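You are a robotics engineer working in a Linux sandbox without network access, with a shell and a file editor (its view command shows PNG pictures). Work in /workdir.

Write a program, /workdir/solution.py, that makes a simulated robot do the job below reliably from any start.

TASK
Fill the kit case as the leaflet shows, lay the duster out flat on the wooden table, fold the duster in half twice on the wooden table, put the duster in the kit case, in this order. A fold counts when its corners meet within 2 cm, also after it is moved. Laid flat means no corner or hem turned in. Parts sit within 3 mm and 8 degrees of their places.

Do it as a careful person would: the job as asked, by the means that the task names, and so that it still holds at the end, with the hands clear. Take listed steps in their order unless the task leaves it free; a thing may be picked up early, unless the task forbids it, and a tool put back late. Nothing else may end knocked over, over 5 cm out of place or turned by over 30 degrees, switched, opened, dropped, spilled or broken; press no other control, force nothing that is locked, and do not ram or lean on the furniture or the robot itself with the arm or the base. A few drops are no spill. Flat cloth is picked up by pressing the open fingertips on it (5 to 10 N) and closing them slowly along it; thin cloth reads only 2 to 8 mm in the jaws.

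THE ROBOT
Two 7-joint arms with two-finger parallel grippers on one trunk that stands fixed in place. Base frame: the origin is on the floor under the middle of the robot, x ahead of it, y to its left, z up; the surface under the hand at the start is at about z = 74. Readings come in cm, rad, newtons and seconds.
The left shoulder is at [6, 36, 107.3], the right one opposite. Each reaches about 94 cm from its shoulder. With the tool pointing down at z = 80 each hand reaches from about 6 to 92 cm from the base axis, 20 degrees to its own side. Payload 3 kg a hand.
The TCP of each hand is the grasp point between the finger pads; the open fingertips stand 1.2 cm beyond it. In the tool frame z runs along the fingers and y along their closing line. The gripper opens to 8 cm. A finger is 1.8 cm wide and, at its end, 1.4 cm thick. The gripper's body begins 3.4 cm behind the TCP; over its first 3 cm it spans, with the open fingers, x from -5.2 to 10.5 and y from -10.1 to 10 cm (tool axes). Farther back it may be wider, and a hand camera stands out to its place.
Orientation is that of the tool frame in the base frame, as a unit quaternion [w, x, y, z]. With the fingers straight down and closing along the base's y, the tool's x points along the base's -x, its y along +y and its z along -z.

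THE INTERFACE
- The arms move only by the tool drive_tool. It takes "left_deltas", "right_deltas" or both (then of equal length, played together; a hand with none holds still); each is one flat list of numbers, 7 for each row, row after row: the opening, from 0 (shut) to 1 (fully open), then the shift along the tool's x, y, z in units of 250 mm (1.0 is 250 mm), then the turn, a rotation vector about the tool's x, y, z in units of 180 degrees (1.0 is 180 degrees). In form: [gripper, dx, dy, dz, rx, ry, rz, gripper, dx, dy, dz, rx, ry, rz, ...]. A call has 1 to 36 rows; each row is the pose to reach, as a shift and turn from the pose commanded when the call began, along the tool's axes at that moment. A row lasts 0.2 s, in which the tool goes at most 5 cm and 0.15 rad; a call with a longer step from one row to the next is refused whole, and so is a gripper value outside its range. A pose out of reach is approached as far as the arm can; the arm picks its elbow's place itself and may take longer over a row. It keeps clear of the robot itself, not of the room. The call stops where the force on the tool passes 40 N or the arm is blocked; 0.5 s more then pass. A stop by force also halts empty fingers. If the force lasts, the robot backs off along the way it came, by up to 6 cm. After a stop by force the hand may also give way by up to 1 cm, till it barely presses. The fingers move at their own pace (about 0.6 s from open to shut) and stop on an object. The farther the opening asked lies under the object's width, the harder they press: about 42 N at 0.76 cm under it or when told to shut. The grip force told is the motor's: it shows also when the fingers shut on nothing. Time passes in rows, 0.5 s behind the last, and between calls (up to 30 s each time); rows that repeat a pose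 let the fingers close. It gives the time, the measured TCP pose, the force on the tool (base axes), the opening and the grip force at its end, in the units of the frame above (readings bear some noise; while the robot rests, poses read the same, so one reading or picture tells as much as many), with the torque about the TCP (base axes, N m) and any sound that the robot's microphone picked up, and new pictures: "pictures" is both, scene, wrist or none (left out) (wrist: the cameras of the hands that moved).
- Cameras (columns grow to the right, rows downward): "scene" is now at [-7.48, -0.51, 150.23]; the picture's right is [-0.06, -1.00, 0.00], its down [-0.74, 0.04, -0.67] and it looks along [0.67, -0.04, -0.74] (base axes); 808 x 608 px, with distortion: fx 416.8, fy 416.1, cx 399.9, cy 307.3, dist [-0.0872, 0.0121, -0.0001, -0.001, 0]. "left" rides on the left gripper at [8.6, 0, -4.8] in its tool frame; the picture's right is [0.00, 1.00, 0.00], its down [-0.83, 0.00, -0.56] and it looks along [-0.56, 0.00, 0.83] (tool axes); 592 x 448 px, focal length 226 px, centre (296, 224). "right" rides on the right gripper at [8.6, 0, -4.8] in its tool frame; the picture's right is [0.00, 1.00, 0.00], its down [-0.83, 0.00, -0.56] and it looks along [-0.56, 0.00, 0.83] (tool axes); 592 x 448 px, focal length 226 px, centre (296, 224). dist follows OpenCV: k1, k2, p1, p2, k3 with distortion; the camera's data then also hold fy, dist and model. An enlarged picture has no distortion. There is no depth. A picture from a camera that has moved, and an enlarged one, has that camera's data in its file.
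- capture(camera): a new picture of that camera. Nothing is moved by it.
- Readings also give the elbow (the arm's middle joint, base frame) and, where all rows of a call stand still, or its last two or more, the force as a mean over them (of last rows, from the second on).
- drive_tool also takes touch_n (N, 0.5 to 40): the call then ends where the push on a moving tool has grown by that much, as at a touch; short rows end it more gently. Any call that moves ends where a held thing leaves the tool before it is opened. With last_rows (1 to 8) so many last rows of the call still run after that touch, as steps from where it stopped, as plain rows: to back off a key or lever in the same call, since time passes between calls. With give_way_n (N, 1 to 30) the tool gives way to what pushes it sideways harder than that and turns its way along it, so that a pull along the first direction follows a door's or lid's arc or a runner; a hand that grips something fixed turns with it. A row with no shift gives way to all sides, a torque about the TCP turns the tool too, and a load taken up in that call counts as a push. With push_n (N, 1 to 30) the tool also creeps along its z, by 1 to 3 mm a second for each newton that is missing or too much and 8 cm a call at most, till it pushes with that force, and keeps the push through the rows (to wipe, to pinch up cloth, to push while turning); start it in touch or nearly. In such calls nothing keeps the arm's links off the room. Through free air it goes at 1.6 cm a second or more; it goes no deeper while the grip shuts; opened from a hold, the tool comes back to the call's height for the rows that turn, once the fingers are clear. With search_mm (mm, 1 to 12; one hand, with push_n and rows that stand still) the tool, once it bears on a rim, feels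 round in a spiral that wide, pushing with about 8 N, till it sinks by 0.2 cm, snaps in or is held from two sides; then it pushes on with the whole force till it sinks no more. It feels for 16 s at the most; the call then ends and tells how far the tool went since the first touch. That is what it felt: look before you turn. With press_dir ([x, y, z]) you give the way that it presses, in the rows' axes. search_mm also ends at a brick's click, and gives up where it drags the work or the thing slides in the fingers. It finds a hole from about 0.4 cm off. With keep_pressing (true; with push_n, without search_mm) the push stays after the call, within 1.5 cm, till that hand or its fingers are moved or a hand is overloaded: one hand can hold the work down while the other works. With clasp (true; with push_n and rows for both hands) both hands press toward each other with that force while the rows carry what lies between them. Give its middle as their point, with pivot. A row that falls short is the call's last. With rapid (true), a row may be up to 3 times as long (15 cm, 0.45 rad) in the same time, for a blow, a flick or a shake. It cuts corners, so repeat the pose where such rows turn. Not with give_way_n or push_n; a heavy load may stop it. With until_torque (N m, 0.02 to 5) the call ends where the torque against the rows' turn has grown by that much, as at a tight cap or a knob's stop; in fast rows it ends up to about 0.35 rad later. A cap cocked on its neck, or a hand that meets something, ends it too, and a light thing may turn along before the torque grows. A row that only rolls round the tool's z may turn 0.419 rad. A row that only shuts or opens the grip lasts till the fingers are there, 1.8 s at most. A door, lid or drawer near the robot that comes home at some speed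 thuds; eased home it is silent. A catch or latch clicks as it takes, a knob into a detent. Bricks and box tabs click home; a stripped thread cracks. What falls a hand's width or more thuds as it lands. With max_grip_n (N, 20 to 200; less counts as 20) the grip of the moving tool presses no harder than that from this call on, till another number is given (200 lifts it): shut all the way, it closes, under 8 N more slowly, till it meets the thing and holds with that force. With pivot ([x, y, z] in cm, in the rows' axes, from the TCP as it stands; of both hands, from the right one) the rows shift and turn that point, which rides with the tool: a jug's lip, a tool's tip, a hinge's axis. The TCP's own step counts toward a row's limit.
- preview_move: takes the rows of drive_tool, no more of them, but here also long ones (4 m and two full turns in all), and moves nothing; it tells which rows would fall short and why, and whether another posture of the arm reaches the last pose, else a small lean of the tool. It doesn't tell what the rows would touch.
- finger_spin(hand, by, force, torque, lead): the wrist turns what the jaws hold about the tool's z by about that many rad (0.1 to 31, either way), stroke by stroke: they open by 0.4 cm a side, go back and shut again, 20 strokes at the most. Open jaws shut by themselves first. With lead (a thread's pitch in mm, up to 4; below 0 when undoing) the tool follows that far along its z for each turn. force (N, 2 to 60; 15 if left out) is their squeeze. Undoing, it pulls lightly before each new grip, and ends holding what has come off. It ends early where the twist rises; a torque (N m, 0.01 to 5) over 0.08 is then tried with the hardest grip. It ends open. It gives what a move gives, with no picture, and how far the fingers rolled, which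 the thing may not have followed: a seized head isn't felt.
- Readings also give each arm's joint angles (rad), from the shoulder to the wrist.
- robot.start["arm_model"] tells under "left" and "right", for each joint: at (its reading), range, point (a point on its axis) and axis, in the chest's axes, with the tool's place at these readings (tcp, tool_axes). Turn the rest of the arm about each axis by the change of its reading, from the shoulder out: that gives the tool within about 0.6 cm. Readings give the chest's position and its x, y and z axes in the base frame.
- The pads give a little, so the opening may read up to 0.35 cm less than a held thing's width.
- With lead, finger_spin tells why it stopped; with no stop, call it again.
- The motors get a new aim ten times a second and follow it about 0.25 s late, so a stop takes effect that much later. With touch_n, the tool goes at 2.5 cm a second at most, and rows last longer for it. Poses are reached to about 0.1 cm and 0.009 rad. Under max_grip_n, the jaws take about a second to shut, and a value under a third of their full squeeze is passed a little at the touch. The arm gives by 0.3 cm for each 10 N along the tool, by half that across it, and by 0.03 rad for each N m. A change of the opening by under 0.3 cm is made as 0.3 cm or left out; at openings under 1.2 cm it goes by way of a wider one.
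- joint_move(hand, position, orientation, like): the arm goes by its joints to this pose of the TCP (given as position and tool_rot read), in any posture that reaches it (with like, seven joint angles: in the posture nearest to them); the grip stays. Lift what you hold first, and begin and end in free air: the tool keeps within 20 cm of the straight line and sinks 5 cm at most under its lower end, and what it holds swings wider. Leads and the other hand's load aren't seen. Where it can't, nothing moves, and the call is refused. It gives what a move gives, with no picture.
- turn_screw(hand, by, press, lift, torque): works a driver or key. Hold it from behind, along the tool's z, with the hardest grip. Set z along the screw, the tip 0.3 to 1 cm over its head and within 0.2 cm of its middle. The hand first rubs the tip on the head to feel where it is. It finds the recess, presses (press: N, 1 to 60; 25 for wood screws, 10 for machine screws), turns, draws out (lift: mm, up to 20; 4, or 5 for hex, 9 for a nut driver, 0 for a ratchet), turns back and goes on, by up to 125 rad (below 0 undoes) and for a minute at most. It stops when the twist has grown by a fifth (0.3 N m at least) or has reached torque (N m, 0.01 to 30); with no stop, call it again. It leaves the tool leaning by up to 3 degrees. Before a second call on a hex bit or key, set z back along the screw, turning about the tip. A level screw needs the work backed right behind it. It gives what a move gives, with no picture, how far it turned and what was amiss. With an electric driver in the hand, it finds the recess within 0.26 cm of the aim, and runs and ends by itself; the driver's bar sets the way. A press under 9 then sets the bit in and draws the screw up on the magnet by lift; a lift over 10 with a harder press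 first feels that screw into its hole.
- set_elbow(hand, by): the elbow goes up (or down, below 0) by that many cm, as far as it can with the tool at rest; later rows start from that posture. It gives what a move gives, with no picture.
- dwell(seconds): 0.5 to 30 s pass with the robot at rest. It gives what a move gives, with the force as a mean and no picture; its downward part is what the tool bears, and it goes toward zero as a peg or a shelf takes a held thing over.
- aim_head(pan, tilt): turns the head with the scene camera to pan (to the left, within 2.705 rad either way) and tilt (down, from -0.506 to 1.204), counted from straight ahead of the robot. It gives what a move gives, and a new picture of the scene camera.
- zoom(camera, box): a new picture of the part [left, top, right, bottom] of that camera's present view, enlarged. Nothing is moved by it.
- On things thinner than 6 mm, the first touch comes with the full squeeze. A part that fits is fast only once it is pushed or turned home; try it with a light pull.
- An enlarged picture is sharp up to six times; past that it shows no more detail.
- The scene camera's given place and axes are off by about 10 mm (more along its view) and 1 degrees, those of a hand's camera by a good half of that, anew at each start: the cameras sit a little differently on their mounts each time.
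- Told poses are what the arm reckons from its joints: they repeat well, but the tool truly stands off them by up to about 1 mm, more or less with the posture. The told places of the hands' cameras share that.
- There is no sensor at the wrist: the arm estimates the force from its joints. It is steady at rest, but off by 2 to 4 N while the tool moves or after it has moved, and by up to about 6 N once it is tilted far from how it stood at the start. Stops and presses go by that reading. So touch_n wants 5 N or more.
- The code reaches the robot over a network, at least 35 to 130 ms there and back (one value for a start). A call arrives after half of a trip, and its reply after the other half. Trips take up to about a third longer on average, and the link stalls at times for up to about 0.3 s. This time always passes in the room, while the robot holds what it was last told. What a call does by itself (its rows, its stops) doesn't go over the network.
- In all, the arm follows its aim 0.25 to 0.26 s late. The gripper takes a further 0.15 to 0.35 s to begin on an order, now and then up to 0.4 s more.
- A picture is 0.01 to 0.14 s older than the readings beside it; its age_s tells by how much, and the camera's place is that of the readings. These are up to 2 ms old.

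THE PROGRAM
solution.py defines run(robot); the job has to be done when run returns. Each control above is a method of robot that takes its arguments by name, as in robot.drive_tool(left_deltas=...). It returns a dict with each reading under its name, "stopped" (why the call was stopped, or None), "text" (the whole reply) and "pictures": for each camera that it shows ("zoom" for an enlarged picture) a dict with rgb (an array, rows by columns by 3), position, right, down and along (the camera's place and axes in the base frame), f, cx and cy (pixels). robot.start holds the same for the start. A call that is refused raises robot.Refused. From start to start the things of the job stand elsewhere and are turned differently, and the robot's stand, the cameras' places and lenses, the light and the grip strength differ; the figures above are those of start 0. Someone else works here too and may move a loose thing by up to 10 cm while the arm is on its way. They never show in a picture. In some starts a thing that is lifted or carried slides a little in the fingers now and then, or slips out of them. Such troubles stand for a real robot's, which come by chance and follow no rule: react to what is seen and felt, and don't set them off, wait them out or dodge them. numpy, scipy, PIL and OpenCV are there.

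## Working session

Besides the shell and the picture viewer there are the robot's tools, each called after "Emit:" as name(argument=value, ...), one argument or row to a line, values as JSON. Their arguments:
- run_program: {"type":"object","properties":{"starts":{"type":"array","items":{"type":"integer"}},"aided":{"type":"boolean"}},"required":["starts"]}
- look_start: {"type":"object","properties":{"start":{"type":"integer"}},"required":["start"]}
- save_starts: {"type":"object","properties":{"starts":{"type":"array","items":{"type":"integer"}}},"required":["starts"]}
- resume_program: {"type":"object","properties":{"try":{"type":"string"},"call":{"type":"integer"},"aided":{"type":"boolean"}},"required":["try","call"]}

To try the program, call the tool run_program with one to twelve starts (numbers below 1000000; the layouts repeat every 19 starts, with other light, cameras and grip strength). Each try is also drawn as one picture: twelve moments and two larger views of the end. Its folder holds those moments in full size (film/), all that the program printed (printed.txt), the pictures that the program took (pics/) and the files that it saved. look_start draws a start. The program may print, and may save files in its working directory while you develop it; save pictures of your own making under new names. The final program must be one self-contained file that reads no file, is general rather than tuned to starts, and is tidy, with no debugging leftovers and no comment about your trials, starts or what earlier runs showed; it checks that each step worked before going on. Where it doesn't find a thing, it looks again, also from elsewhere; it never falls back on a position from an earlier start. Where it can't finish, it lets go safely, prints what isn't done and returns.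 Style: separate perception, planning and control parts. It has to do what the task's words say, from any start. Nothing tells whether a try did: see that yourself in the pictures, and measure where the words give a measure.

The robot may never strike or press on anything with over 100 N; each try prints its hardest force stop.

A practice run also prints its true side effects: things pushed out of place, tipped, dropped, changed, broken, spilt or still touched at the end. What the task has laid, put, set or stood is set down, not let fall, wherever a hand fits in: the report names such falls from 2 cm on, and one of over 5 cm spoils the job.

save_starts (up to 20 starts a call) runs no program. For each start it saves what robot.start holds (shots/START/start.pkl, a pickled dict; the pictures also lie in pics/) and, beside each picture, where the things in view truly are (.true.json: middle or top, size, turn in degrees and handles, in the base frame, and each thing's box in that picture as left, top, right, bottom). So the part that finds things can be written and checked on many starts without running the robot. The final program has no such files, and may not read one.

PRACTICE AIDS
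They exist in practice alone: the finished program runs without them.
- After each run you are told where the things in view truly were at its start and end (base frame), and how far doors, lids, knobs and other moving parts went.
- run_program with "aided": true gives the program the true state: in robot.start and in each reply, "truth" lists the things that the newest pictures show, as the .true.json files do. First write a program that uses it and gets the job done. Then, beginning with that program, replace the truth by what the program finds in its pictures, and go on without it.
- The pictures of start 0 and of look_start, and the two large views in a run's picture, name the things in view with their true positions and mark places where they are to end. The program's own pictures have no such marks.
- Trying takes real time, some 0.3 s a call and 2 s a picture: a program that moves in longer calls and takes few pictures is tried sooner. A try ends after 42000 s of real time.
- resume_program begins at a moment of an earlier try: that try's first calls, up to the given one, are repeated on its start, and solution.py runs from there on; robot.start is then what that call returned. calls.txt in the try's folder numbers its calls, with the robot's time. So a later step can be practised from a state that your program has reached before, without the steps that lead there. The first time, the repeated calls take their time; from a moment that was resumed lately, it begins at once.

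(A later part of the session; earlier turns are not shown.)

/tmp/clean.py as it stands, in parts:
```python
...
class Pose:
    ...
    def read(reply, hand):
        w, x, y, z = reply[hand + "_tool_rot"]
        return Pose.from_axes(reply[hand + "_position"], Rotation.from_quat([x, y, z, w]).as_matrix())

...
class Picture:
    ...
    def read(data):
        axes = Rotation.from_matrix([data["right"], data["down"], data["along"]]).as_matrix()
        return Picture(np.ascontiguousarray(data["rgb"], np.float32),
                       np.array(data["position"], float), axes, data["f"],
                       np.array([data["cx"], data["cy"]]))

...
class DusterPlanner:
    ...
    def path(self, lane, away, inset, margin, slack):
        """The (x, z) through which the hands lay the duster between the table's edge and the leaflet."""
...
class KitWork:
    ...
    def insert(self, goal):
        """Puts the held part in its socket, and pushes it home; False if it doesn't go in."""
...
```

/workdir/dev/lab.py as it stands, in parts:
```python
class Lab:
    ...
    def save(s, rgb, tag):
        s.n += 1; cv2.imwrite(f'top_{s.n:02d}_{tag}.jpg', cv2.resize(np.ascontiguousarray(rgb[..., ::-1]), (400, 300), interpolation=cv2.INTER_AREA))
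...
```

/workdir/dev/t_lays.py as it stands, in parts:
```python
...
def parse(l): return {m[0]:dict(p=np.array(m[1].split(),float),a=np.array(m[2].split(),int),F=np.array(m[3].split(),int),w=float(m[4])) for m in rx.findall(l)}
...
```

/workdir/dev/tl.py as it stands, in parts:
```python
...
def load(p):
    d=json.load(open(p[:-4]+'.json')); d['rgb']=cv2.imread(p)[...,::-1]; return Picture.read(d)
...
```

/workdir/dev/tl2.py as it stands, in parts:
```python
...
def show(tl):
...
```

View /workdir/runs/096_start414/film.png

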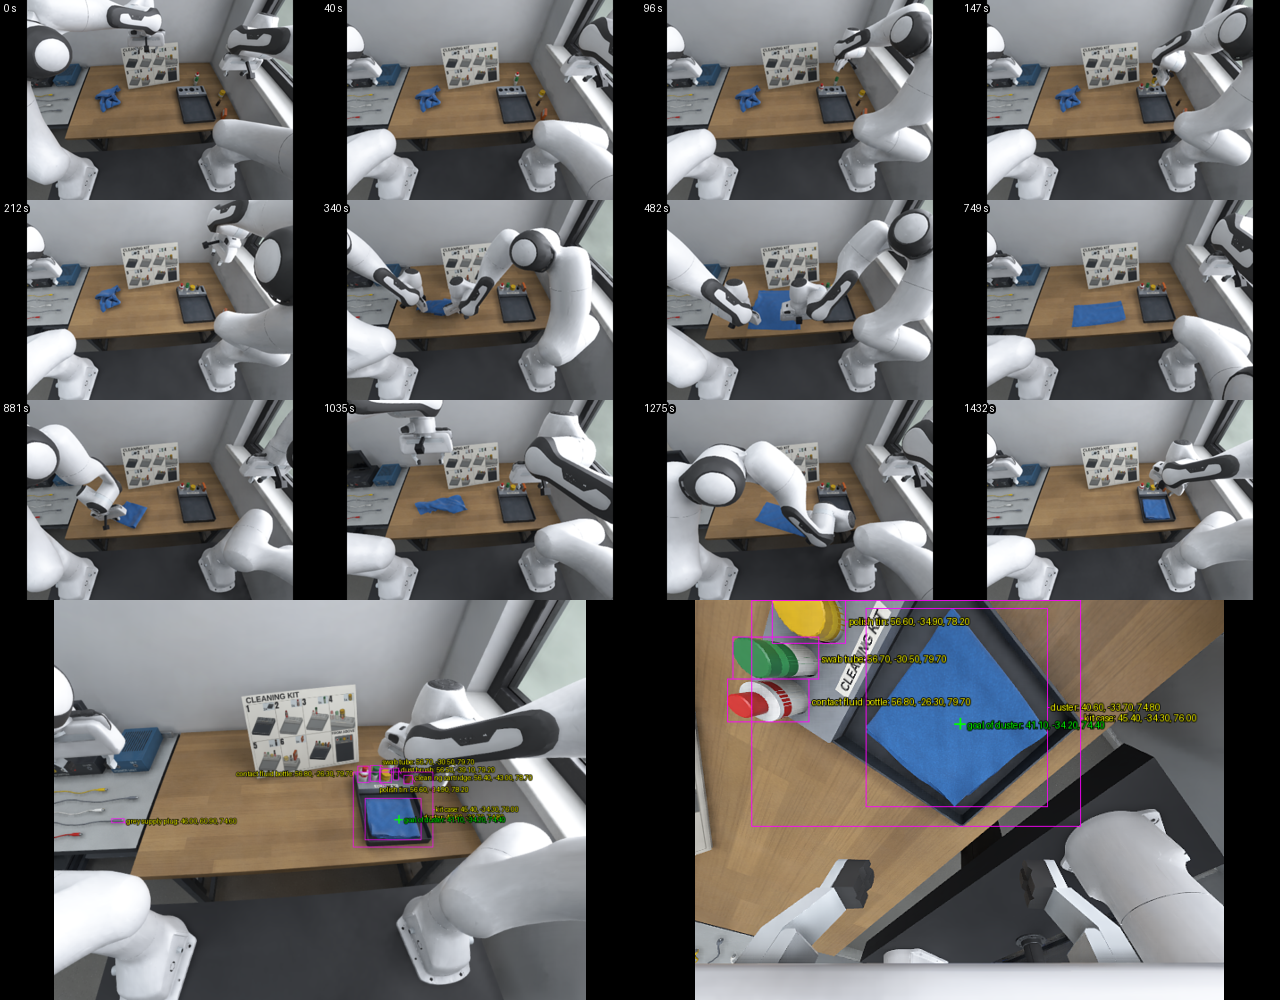

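View /workdir/runs/096_start412/film.png

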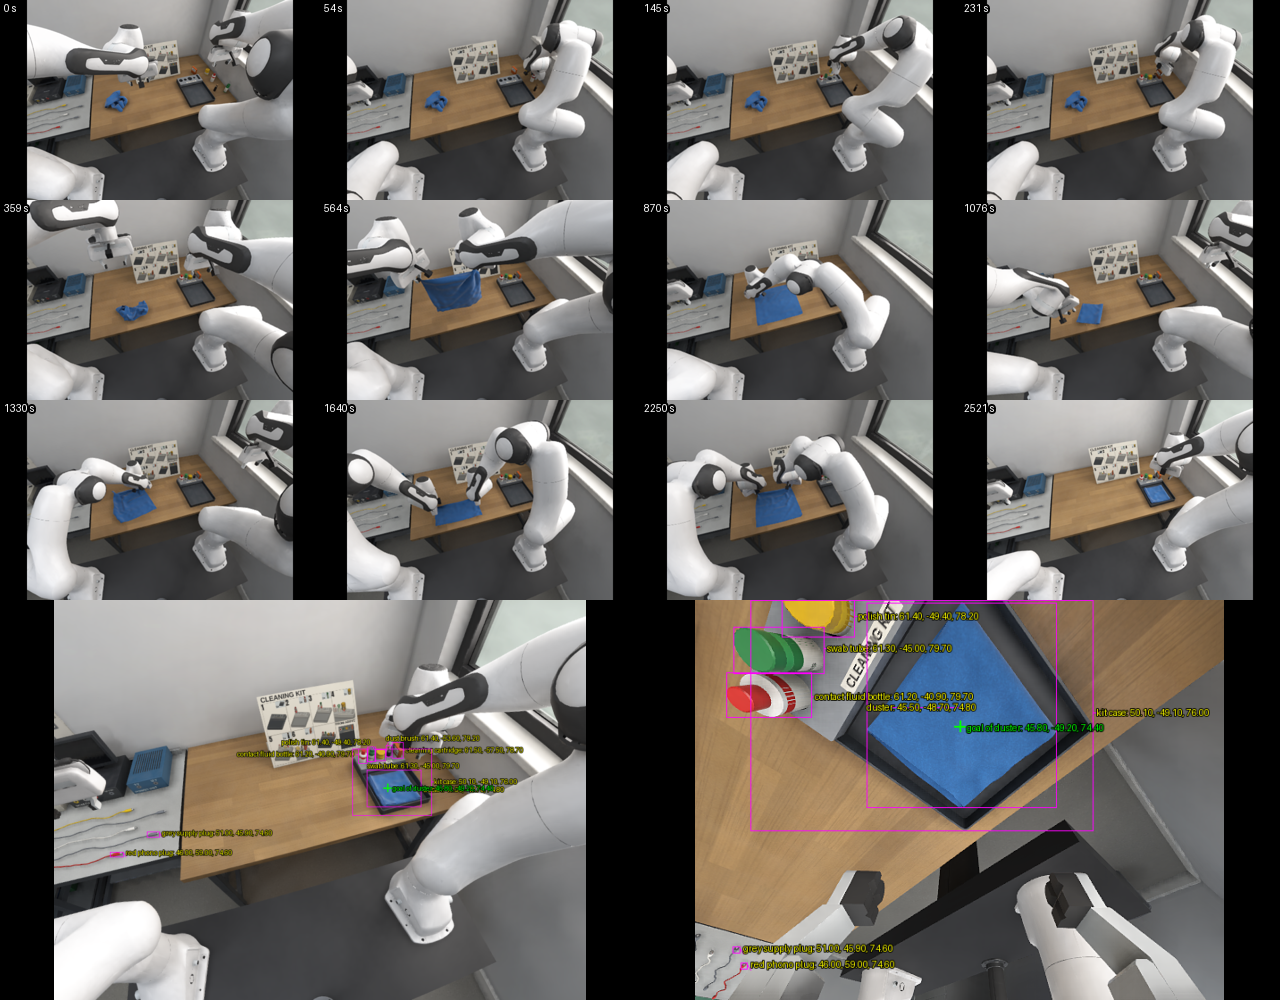

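View /workdir/runs/096_start413/film.png

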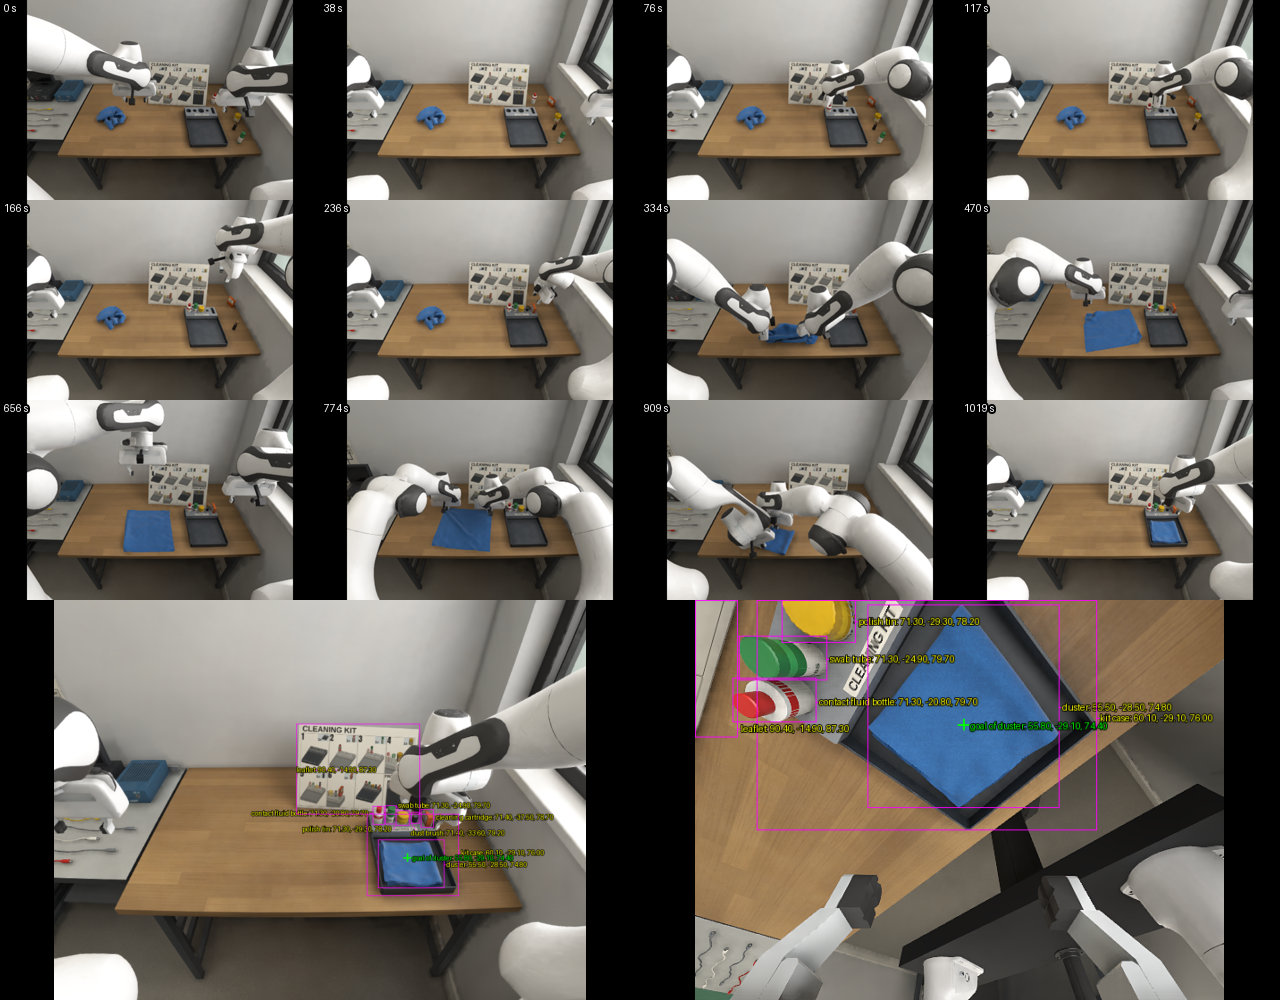

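```bash
cd /workdir && timeout 400 python dev/tl2.py runs/096_start414 runs/096_start413 runs/096_start412 2>&1 | cut -c1-1500 | tail -120
```

```text
414: 241 332 549 625 1018 1049 1048 1017 1061/1.12 1099/0.68 1100/0.59 H559@727 H560@729 g[0.0 0.8] H562@779 H560@803 H561@815 H559@829 Q279@889 g[1.9 1.5] . Q279@914 269 220 362 428 414 1024 1091/0.41 H555@1216 H555@1218 g[1.4 0.7] H554@1270 Q281@1330 g[0.1 0.9] Q286@1362 . . TQ277@1415 g[0.9 1.7]
413: 230 433 374 522 873 920 992 964 457 821 886 953 968 1035 1075/0.73 1093/0.51 H556@826 H556@827 g[0.5 0.4] g[0.2 0.4] H559@867 Q279@926 g[1.3 0.9] Q279@960 . . TQ276@1008 g[1.8 1.6]
412: 219 452 512 244 245 530 352 396 609 991 1037 1082/0.92 1036 1078/1.61 1097/1.31 1019 1078/0.89 1083/0.79 1002 1099/0.59 H557@972 H556@973 g[0.1 0.6] H558@1024 Q283@1079 g[2.2 2.3] . Q283@1106 346 553 516 813 1030 1076/2.82 1032 1095/0.83 1101/0.72 1018 1092/0.79 1100/0.49 H557@1648 H557@1650 g[0.9 0.3] H558@1699 Q283@1759 g[1.9 2.2] . Q283@1785 161 222 511 475 866 1010 1082/0.70 1094/0.58 1041 1102/0.63 1106/0.69 1035 1102/0.39 H559@2316 H558@2317 g[0.0 0.3] H559@2369 Q283@2428 g[1.3 1.3] Q279@2458 . . TQ273@2510 g[1.4 1.7]
```

```bash
cd /workdir && cat dev/tl2.py && sed -n '/^class Stack/,/^class /p' src/e_sheet.py | head -90 && sed -n '/def is_half/,/def tip_/p' src/e_sheet.py | head -50; ls runs/096_start414/pics/*.png | tail -32
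```

```text
import sys; sys.path.insert(0,'dev')
from cal import *
def timeline(run):
    cal=survey(run); w=DusterWork.__new__(DusterWork); w.table=cal['table']; w.place=type('P',(),{'case':cal['case']})
    out=[]; last=None
    for n,t,hand,whole,p,get in pictures(run):
        d=json.load(open(p[:-4]+'.json')); e=dict(n=n,t=t,file=p,hand=hand)
        if t<200: continue
        if d['position'][2]>116 and d['along'][2]<-0.93:
            pic=get(); sh=w.sheet_in(pic,74.2)
            if not sh.found: continue
            tray=sh.middle[1]<cal['case'].middle[1]+8
            if tray: sh=w.sheet_in(pic,TRAY_Z+0.4)
            try: e.update(kind='top',tray=tray,area=sh.area,short=sh.shortfall(),sides=sh.sides(),mid=sh.middle,half=sh.is_half(),quarter=sh.is_quarter(0.7*tray),quad=sh.quadrilateral())
            except Exception: continue
            out.append(e); last=e
        elif last is not None and 88<d['position'][2]<116:
            pic=get(); ray=pic.on_level(pic.size/2,74.1)[:2]; q=last['quad']; best=None
            for k in (2,3):
                o=heading(slant_of(q)+90*k-45); dd=dist(q[k]-o*4,ray)
                if best is None or dd<best[0]: best=(dd,k,o)
            if best[0]>5 or last['area']>650: e.update(kind='other'); out.append(e); continue
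            _,k,o=best; corner=at(q[k],(TRAY_Z if last['tray'] else 74)+0.1); st=Stack(pic,corner,o)
            outside=(pic.position[:2]-corner[:2])@o>0
            e.update(kind='side',k=k,outside=outside,corner=corner,outward=o,found=st.found,spread=st.spread() if st.found and outside else 0,outer=st.outermost[0] if st.found else 0); out.append(e)
    return out
def show(tl):
    w=[]
    for i,e in enumerate(tl):
        if e['kind']=='top':
            s=('T' if e['tray'] else '')+('H' if e['half'] else 'Q' if e['quarter'] else '')+'%d'%e['area']
            if e['area']>1055: s+='/%.2f'%e['short']
            if e['half'] or e['quarter'] or e['tray']: s+='@%d'%e['t']
            prev=[x for x in tl[:i] if x['kind']=='top']
            if prev and ((prev[-1]['area']>1055 and 500<e['area']<600 and not e['half']) or (prev[-1]['half'] and 255<e['area']<310 and not e['quarter']) or (e['tray'] and not e['quarter'])): s+='('+' '.join('%.1f'%v for v in e['sides'])+')'
            w.append(s)
        elif e['kind']=='other': w.append('.')
        elif not e['outside'] and tl[i-1]['kind']=='side':
            o=tl[i-1]; h=(o['spread']+e['outer']-o['outer'])/1.7-0.2
            w.append('g[%.1f %.1f]'%(o['spread'],h))
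    return ' '.join(w)
if __name__=='__main__':
    for run in sys.argv[1:]:
        tl=timeline(run); pickle.dump(tl,open('/tmp/tl_'+os.path.basename(run)+'.pkl','wb')); print(run.split('start')[1]+':',show(tl),flush=True)
class Stack:
    """The corners of the folded duster's layers in a slanting view, measured outward and aside from `corner`."""
    CELL = 0.06

    def __init__(self, picture, corner, outward):
        spans = np.arange(-6.5, 4, self.CELL), np.arange(-4.5, 4.5, self.CELL)
        self.places = np.stack(np.meshgrid(*spans, indexing="ij"), -1)
        rgb = picture.sample(picture.project(corner + self.places @ [at(outward, 0), at(perp(outward), 0)]))
        soft = cv2.GaussianBlur(rgb, (0, 0), 1)
        blue = (blueness(soft) > 0.3) | (soft[..., 2] - soft[..., 0] > 40)
        self.cloth = ndimage.binary_fill_holes(largest_patch(ndimage.binary_opening(blue, iterations=2)))
        self.shade = np.log(brightness(rgb) + 10)
        self.found = self.cloth.mean() > 0.1
        self.outermost = max(self.places[self.cloth], key=lambda place: place[0], default=None)

    def hem_ends(self, side):
        """For each place, how clearly a layer's hem runs back from it to one side."""
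        slopes = np.stack([ndimage.gaussian_filter(self.shade, 1.0, order=order) for order in ((1, 0), (0, 1))], -1)
        lines = []
        for way in (heading(180 - side * angle) for angle in range(24, 80, 5)):
            step = np.float32(slopes @ perp(way) * side)
            step = np.clip(step - cv2.GaussianBlur(step, (0, 0), 4), -0.03, 0.03)
            lines.append(np.mean([ndimage.shift(step, -way * cells, order=1) for cells in range(2, 25, 2)], axis=0))
        return np.max(lines, axis=0)

    def spread(self):
        """How far the tips of the layers lie from the outermost, as seen from outside."""
        near = ndimage.binary_dilation(self.cloth, iterations=2) & np.all(np.abs(self.places) < [4.5, 2.8], axis=-1)
        wedge = cv2.GaussianBlur(np.minimum(self.hem_ends(-1), self.hem_ends(1)) * near, (0, 0), 1.5)
        tips = self.places[(wedge == ndimage.maximum_filter(wedge, 9)) & (wedge > 0.019)]
        return max((dist(tip, self.outermost) for tip in tips), default=0.0)
    def is_half(self):
        """Whether the outline is that of the duster neatly folded once, along the table's edge."""
        return self.measures([16.0, 32.3, 16.0, 32.5, 535], [17.1, 34.1, 17.1, 34.5, 572])

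    def is_quarter(self, leeway):
        """Whether the outline is that of the duster neatly folded twice, within so much leeway."""
        return self.measures([16.1 - leeway] * 4 + [274 - 9 * leeway],
                             np.add([17.3, 17.3, 17.6, 17.3, 292], leeway / 2))


class Stack:
    """The corners of the folded duster's layers in a slanting view, measured outward and aside from `corner`."""
    CELL = 0.06

    def __init__(self, picture, corner, outward):
        spans = np.arange(-6.5, 4, self.CELL), np.arange(-4.5, 4.5, self.CELL)
        self.places = np.stack(np.meshgrid(*spans, indexing="ij"), -1)
        rgb = picture.sample(picture.project(corner + self.places @ [at(outward, 0), at(perp(outward), 0)]))
        soft = cv2.GaussianBlur(rgb, (0, 0), 1)
        blue = (blueness(soft) > 0.3) | (soft[..., 2] - soft[..., 0] > 40)
        self.cloth = ndimage.binary_fill_holes(largest_patch(ndimage.binary_opening(blue, iterations=2)))
        self.shade = np.log(brightness(rgb) + 10)
        self.found = self.cloth.mean() > 0.1
        self.outermost = max(self.places[self.cloth], key=lambda place: place[0], default=None)

    def hem_ends(self, side):
        """For each place, how clearly a layer's hem runs back from it to one side."""
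        slopes = np.stack([ndimage.gaussian_filter(self.shade, 1.0, order=order) for order in ((1, 0), (0, 1))], -1)
        lines = []
        for way in (heading(180 - side * angle) for angle in range(24, 80, 5)):
            step = np.float32(slopes @ perp(way) * side)
            step = np.clip(step - cv2.GaussianBlur(step, (0, 0), 4), -0.03, 0.03)
            lines.append(np.mean([ndimage.shift(step, -way * cells, order=1) for cells in range(2, 25, 2)], axis=0))
        return np.max(lines, axis=0)

    def spread(self):
        """How far the tips of the layers lie from the outermost, as seen from outside."""
        near = ndimage.binary_dilation(self.cloth, iterations=2) & np.all(np.abs(self.places) < [4.5, 2.8], axis=-1)
        wedge = cv2.GaussianBlur(np.minimum(self.hem_ends(-1), self.hem_ends(1)) * near, (0, 0), 1.5)
        tips = self.places[(wedge == ndimage.maximum_filter(wedge, 9)) & (wedge > 0.019)]
        return max((dist(tip, self.outermost) for tip in tips), default=0.0)
runs/096_start414/pics/722_left.png
runs/096_start414/pics/723_zoom.png
runs/096_start414/pics/726_left.png
runs/096_start414/pics/727_zoom.png
runs/096_start414/pics/741_right.png
runs/096_start414/pics/742_zoom.png
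runs/096_start414/pics/747_left.png
runs/096_start414/pics/748_zoom.png
runs/096_start414/pics/751_left.png
runs/096_start414/pics/752_zoom.png
runs/096_start414/pics/764_left.png
runs/096_start414/pics/765_zoom.png
runs/096_start414/pics/785_left.png
runs/096_start414/pics/786_zoom.png
runs/096_start414/pics/799_left.png
runs/096_start414/pics/800_zoom.png
runs/096_start414/pics/805_left.png
runs/096_start414/pics/806_zoom.png
runs/096_start414/pics/814_right.png
runs/096_start414/pics/815_zoom.png
runs/096_start414/pics/827_left.png
runs/096_start414/pics/828_zoom.png
runs/096_start414/pics/833_right.png
runs/096_start414/pics/834_zoom.png
runs/096_start414/pics/848_right.png
runs/096_start414/pics/849_zoom.png
runs/096_start414/pics/854_right.png
runs/096_start414/pics/855_zoom.png
runs/096_start414/pics/860_left.png
runs/096_start414/pics/861_zoom.png
runs/096_start414/pics/866_right.png
runs/096_start414/pics/867_zoom.png
```

```bash
cd /workdir && python - <<'EOF'
import pickle, glob, numpy as np
from PIL import Image
for f in sorted(glob.glob('/tmp/tl_0*.pkl')):
    tl=pickle.load(open(f,'rb'))
    tops=[e for e in tl if e['kind']=='top']
    if tops and tops[-1]['tray']:
        q=[e for e in tops if e['quarter'] and not e['tray']][-2:]
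        h=[e for e in tops if e['half']][-1:]
        print(f[8:-4], ' | '.join('%s %d '%('T' if e['tray'] else 'H' if e['half'] else 'Q', e['area'])+' '.join('%.1f'%v for v in e['sides']) for e in h+q+tops[-1:]))
names=[747,751,785,805,814,827,860,866]
names=[n+1 for n in names]
ims=[Image.open(f'runs/096_start414/pics/{n}_zoom.png').convert('RGB').resize((444,336)) for n in [748,765,786,800,806,815,855,861,867]]
W=Image.new('RGB',(444*3,336*3))
for i,im in enumerate(ims): W.paste(im,((i%3)*444,(i//3)*336))
W.save('v/e414.png')
EOF
```

```text
089_start401 H 557 16.5 33.7 16.5 33.2 | Q 282 16.8 16.6 16.3 17.1 | Q 282 16.9 16.5 16.2 17.1 | T 277 16.4 16.5 16.7 16.6
089_start403 H 559 16.6 33.6 16.4 33.3 | Q 285 16.7 16.5 17.1 16.9 | Q 282 16.9 16.3 16.7 17.2 | T 279 16.6 16.5 16.7 16.6
089_start405 H 558 16.5 33.7 16.4 33.3 | Q 284 16.7 16.5 16.8 16.9 | Q 282 16.7 16.5 16.6 16.9 | T 275 16.7 16.4 16.3 16.5
089_start406 H 561 16.6 33.7 16.5 33.3 | Q 287 16.7 16.7 17.0 17.0 | Q 275 16.3 16.7 16.1 16.9 | T 274 16.6 16.6 16.3 16.3
089_start407 H 553 16.5 33.4 16.3 33.3 | Q 281 16.8 16.4 16.5 17.0 | Q 283 17.0 16.3 16.4 17.2 | T 282 16.5 16.3 17.2 16.8
089_start408 H 552 16.3 33.6 16.3 33.3 | Q 278 16.5 16.5 16.7 16.6 | Q 280 16.7 16.5 16.8 16.5 | T 277 16.7 16.4 16.8 16.3
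089_start409 H 556 16.4 33.7 16.6 33.2 | Q 284 16.8 16.4 17.1 16.8 | Q 278 16.8 16.4 16.5 16.6 | T 272 16.7 16.4 16.2 16.2
089_start410 H 561 16.6 33.5 16.6 33.5 | Q 286 16.9 16.4 17.1 16.9 | Q 283 16.8 16.6 16.5 17.0 | T 282 16.7 16.5 17.0 16.7
089_start411 H 554 16.4 33.3 16.4 33.5 | Q 278 16.9 16.5 16.3 16.5 | Q 277 16.9 16.5 16.1 16.6 | T 270 16.8 15.9 16.5 16.6
096_start412 H 559 16.5 33.7 16.5 33.4 | Q 283 16.6 16.8 16.8 16.8 | Q 279 16.5 16.7 16.5 16.7 | T 273 16.6 16.5 16.2 16.4
096_start413 H 559 16.6 33.7 16.4 33.4 | Q 279 16.9 16.6 16.5 16.6 | Q 279 16.9 16.6 16.2 16.8 | T 276 16.7 16.4 16.4 16.6
096_start414 H 554 16.4 33.5 16.3 33.6 | Q 281 16.8 16.3 16.6 17.1 | Q 286 16.9 16.3 16.9 17.2 | T 277 16.5 16.5 16.5 16.7
```

View /workdir/v/e414.png

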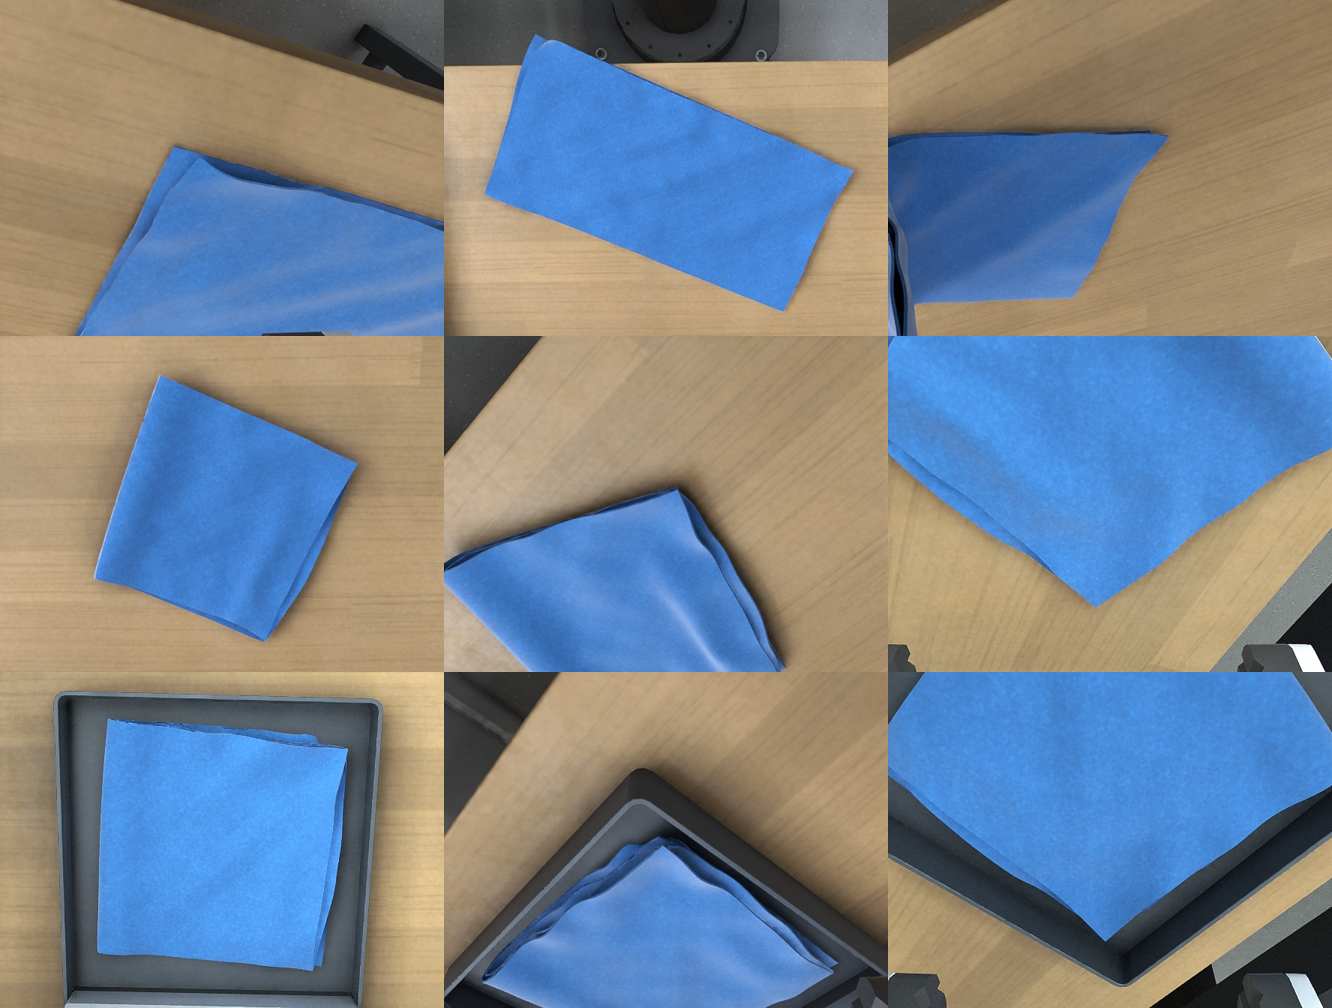

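```bash
cd /workdir && python - <<'EOF'
import sys; sys.path.insert(0,'dev')
import pickle, glob
from tl2 import *
rows=[]
for f in sorted(glob.glob('/tmp/tl_0*.pkl')):
    tl=pickle.load(open(f,'rb'))
    s=show(tl)
    import re
    toks=re.findall(r'g\[[^\]]*\]|T?[HQ]?\d+(?:/[\d.]+)?(?:@\d+)?(?:\([^)]*\))?|\.',s)
    cur=None
    for t in toks:
        if t.startswith('H'):
            if cur is None or cur['st']!='H': cur=dict(run=f[8:-4],st='H',H=[],Q=[],T=[]); rows.append(cur)
        elif t.startswith('Q') and cur: cur['st']='Q'
        elif t.startswith('T') and cur: cur['st']='T'
        elif t.startswith('g') and cur: cur[cur['st']].append(t[1:])
        elif t[0].isdigit(): cur=None
for r in rows: print(r['run'], 'H',*r['H'],'| Q',*r['Q'],'| T',*r['T'])
EOF
```

```text
089_start400 H [0.2 1.5] [1.3 0.7] | Q | T
089_start400 H [1.6 0.8] [0.1 0.6] | Q [0.1 0.6] | T
089_start400 H [1.1 1.2] [0.1 0.8] | Q [1.9 2.0] | T
089_start400 H | Q | T
089_start400 H [1.2 1.0] [0.1 -0.1] | Q | T
089_start400 H [0.0 1.0] [0.6 0.3] | Q [0.7 2.1] | T
089_start400 H [0.3 0.4] [0.2 0.4] | Q [2.7 2.1] | T
089_start400 H [0.7 0.2] [0.2 0.5] | Q [2.8 2.5] | T
089_start400 H [0.1 -0.2] [0.6 0.1] | Q [1.0 1.3] | T [2.9 2.6]
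089_start401 H [1.3 0.8] | Q [0.1 0.2] | T
089_start401 H [0.9 1.1] | Q | T
089_start401 H [0.0 0.1] | Q | T
089_start401 H [0.3 0.1] | Q [0.6 0.9] | T [1.6 1.4]
089_start402 H [0.1 0.0] [1.2 1.0] | Q [2.5 2.2] | T
089_start403 H [0.1 -0.2] | Q [0.5 0.5] | T [1.4 1.0]
089_start405 H [0.2 0.6] [1.8 1.2] | Q [1.3 1.4] | T [1.6 1.2]
089_start406 H [0.1 -0.0] [0.0 -0.0] | Q [0.7 0.8] | T [1.4 0.9]
089_start407 H [1.3 0.9] | Q [0.5 0.5] | T [2.0 1.2]
089_start408 H [1.5 0.7] [0.1 0.1] | Q | T
089_start408 H [0.1 0.7] [0.1 -0.2] | Q [0.6 0.9] | T [1.5 1.3]
089_start409 H [0.0 -0.2] [0.0 -0.2] | Q [0.7 1.0] | T [1.6 1.1]
089_start410 H [0.5 0.4] [0.1 0.4] | Q [1.9 1.3] | T
089_start411 H [0.7 1.2] [2.4 1.8] | Q | T
089_start411 H [0.1 0.1] | Q [1.4 1.5] | T [2.1 2.9]
089_start411 H [0.3 0.4] | Q [1.7 1.7] | T [1.7 2.4]
089_start411 H [2.5 1.7] | Q | T
089_start411 H [0.4 1.3] | Q [1.2 1.0] | T [1.7 1.5]
096_start412 H [0.1 0.6] | Q [2.2 2.3] | T
096_start412 H [0.9 0.3] | Q [1.9 2.2] | T
096_start412 H [0.0 0.3] | Q [1.3 1.3] | T [1.4 1.7]
096_start413 H [0.5 0.4] [0.2 0.4] | Q [1.3 0.9] | T [1.8 1.6]
096_start414 H [0.0 0.8] | Q [1.9 1.5] | T
096_start414 H [1.4 0.7] | Q [0.1 0.9] | T [0.9 1.7]
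```

```bash
cd /workdir && cp solution.py old/solution_096_tried.py && cat src/*.py > solution.py && cp solution.py /tmp/clean.py && echo "--- difference from the tried file" && diff old/solution_096_tried.py solution.py
echo "--- imports"; grep -nE "^(import|from) " solution.py
echo "--- files, aids, leftovers"; grep -nEi "open\(|pickle|truth|imwrite|\.save\(|np\.load|time\.sleep|debug|todo|trial|start [0-9]|earlier run|restored" solution.py
echo "--- prints"; grep -n "print(" solution.py
echo "--- long lines"; awk 'length>120' solution.py | wc -l
python - <<'EOF'
import ast,re,collections
src=open('/workdir/solution.py').read(); tree=ast.parse(src)
words=collections.Counter(re.findall(r'[A-Za-z_]\w*',src))
defs=[n.name for n in ast.walk(tree) if isinstance(n,(ast.FunctionDef,ast.ClassDef))]
consts=[t.id for n in ast.walk(tree) if isinstance(n,ast.Assign) for t in n.targets if isinstance(t,ast.Name) and t.id.isupper()]
print('unused:',[d for d in defs+consts if words[d]<2 and not d.startswith('__')])
ns={}; exec(compile(src,'solution.py','exec'),ns); print('run' in ns, ns['DusterWork'].PATIENCE)
EOF
cat src/z_run.py; head -20 solution.py
```

```text
--- difference from the tried file
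2434,2435c2434,2435
<     PATIENCE = 4500                  # seconds after which the duster isn't begun anew
<     GRACE = 400                      # and how much longer laying it flat may go on
---
>     PATIENCE = 12000                 # seconds after which the duster isn't begun anew
>     GRACE = 600                      # and how much longer laying it flat may go on
--- imports
6:import contextlib
7:import copy
8:import itertools
10:import cv2
11:import numpy as np
12:from scipy import ndimage, optimize, spatial
13:from scipy.spatial.transform import Rotation
--- files, aids, leftovers
--- prints
2925:        print(f"Not done: {', '.join(jobs)} ({trouble}).")
--- long lines
0
unused: []
True 12000


def run(robot):
    place = Workplace(robot)
    jobs = {"filling the kit case": KitWork, "folding the duster and putting it in the case": DusterWork}
    try:
        place.survey()
        for name, work in list(jobs.items()):
            work(place).run()
            del jobs[name]
    except (Unfinished, robot.Refused) as trouble:
        print(f"Not done: {', '.join(jobs)} ({trouble}).")
    place.stand_clear()
"""Fill the cleaning kit, lay the duster flat, fold it twice and put it in the case.

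Lengths are in cm, angles in degrees, and places in the robot's base frame.
The file has four parts: geometry, perception, planning and control.
"""
import contextlib
import copy
import itertools

import cv2
import numpy as np
from scipy import ndimage, optimize, spatial
from scipy.spatial.transform import Rotation

# =====================================================================================
# Geometry
# =====================================================================================

TABLE_Z = 74.0
FINGERTIP = 1.2                      # the fingertips' reach beyond the TCP
```

```bash
cd /workdir && ls -ld --time-style=+%d_%H:%M runs/08[5-9]* runs/09* | awk '{print $6,$7}'; for d in runs/09[0-5]*; do echo "== $d"; ls $d | tr '\n' ' '; echo; head -c 400 $d/printed.txt; echo; head -2 $d/calls.txt | cut -c1-160; tail -1 $d/calls.txt | cut -c1-160; done
```

```text
30_23:03 runs/085_start247
30_22:29 runs/085_start249
30_22:55 runs/085_start251
30_23:00 runs/085_start252
30_22:54 runs/085_start255
30_22:59 runs/085_start256
30_23:09 runs/085_start257
30_22:56 runs/085_start259
30_23:02 runs/085_start260
30_23:07 runs/085_start261
30_23:01 runs/085_start262
30_22:58 runs/085_start264
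31_01:13 runs/086_start267
31_01:09 runs/086_start269
31_01:10 runs/086_start271
31_01:07 runs/086_start272
31_01:06 runs/086_start273
31_01:07 runs/086_start275
31_01:16 runs/086_start277
31_01:14 runs/086_start279
31_01:10 runs/086_start281
31_01:16 runs/086_start282
31_01:06 runs/086_start283
31_01:11 runs/086_start284
31_02:26 runs/087_start304
31_02:27 runs/087_start305
31_02:30 runs/087_start306
31_02:25 runs/087_start308
31_02:35 runs/087_start309
31_01:47 runs/087_start311
31_02:21 runs/087_start312
31_02:25 runs/087_start313
31_02:32 runs/087_start316
31_02:30 runs/087_start317
31_02:29 runs/087_start319
31_02:28 runs/087_start321
31_02:50 runs/088_start12
31_02:51 runs/088_start13
31_02:50 runs/088_start15
31_02:50 runs/088_start17
31_02:50 runs/088_start2
31_02:50 runs/088_start21
31_02:50 runs/088_start4
31_02:50 runs/088_start5
31_08:49 runs/089_start400
31_05:40 runs/089_start401
31_08:41 runs/089_start402
31_03:32 runs/089_start403
31_03:21 runs/089_start404
31_04:55 runs/089_start405
31_03:17 runs/089_start406
31_04:35 runs/089_start407
31_03:38 runs/089_start408
31_03:29 runs/089_start409
31_03:48 runs/089_start410
31_06:16 runs/089_start411
31_09:11 runs/090_start404
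31_09:31 runs/091_start410
31_09:33 runs/092_start410
31_09:34 runs/093_start410
31_09:36 runs/094_start410
31_09:54 runs/095_start410
31_11:34 runs/096_start412
31_10:28 runs/096_start413
31_10:45 runs/096_start414
== runs/090_start404
calls.txt film film.png pics printed.txt solution.py 
TAKE True [ 85.5 -66.4  79. ] [ 60.  -8. -27.] 7.107006067828708 3.86 None 203.3
seated

1 0.1 s preview_move
2 3.6 s drive_tool
140 234.2 s drive_tool
== runs/091_start410
calls.txt film film.png pics printed.txt solution.py 
LOOK 594 532 [14.5 33.  16.9 34.2] False
LOOK 615 533 [14.9 33.  16.7 33.7] False
LOOK 633 588 [18.5 33.5 16.4 33.2] False
second False

1 0.1 s preview_move
2 3.9 s drive_tool
366 633.6 s zoom
== runs/092_start410
calls.txt film film.png pics printed.txt solution.py 
LOOK 595 532 [14.5 32.9 16.9 34.2] False [49.  1.]
LOOK 624 531 [14.5 33.3 16.8 34. ] False [45.  1.]

1 0.1 s preview_move
2 3.9 s drive_tool
357 624.0 s zoom
== runs/093_start410
calls.txt film film.png pics printed.txt solution.py 
LOOK 594 532 [14.5 33.  16.9 34.2] False [49.  1.]
LOOK 614 532 [15.2 32.4 16.7 33.5] False [51.  0.]
LOOK 631 565 [17.7 32.6 16.1 33.6] False [51. -0.]

1 0.1 s preview_move
2 3.9 s drive_tool
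366 631.3 s zoom
== runs/094_start410
calls.txt film film.png pics printed.txt solution.py 
LOOK 594 532 [14.5 33.  16.9 34.2] False [49.  1.]
LOOK 610 563 [16.3 33.7 16.6 34. ] True [50.  1.]

1 0.1 s preview_move
2 3.9 s drive_tool
350 610.6 s zoom
== runs/095_start410
calls.txt film film.png pics printed.txt solution.py 
LOOK 594 532 [14.5 33.  16.9 34.2] False [49.  1.]
LOOK 609 563 [16.3 33.7 16.5 33.9] True [50.  1.]

1 0.1 s preview_move
2 3.9 s drive_tool
350 609.4 s zoom
```

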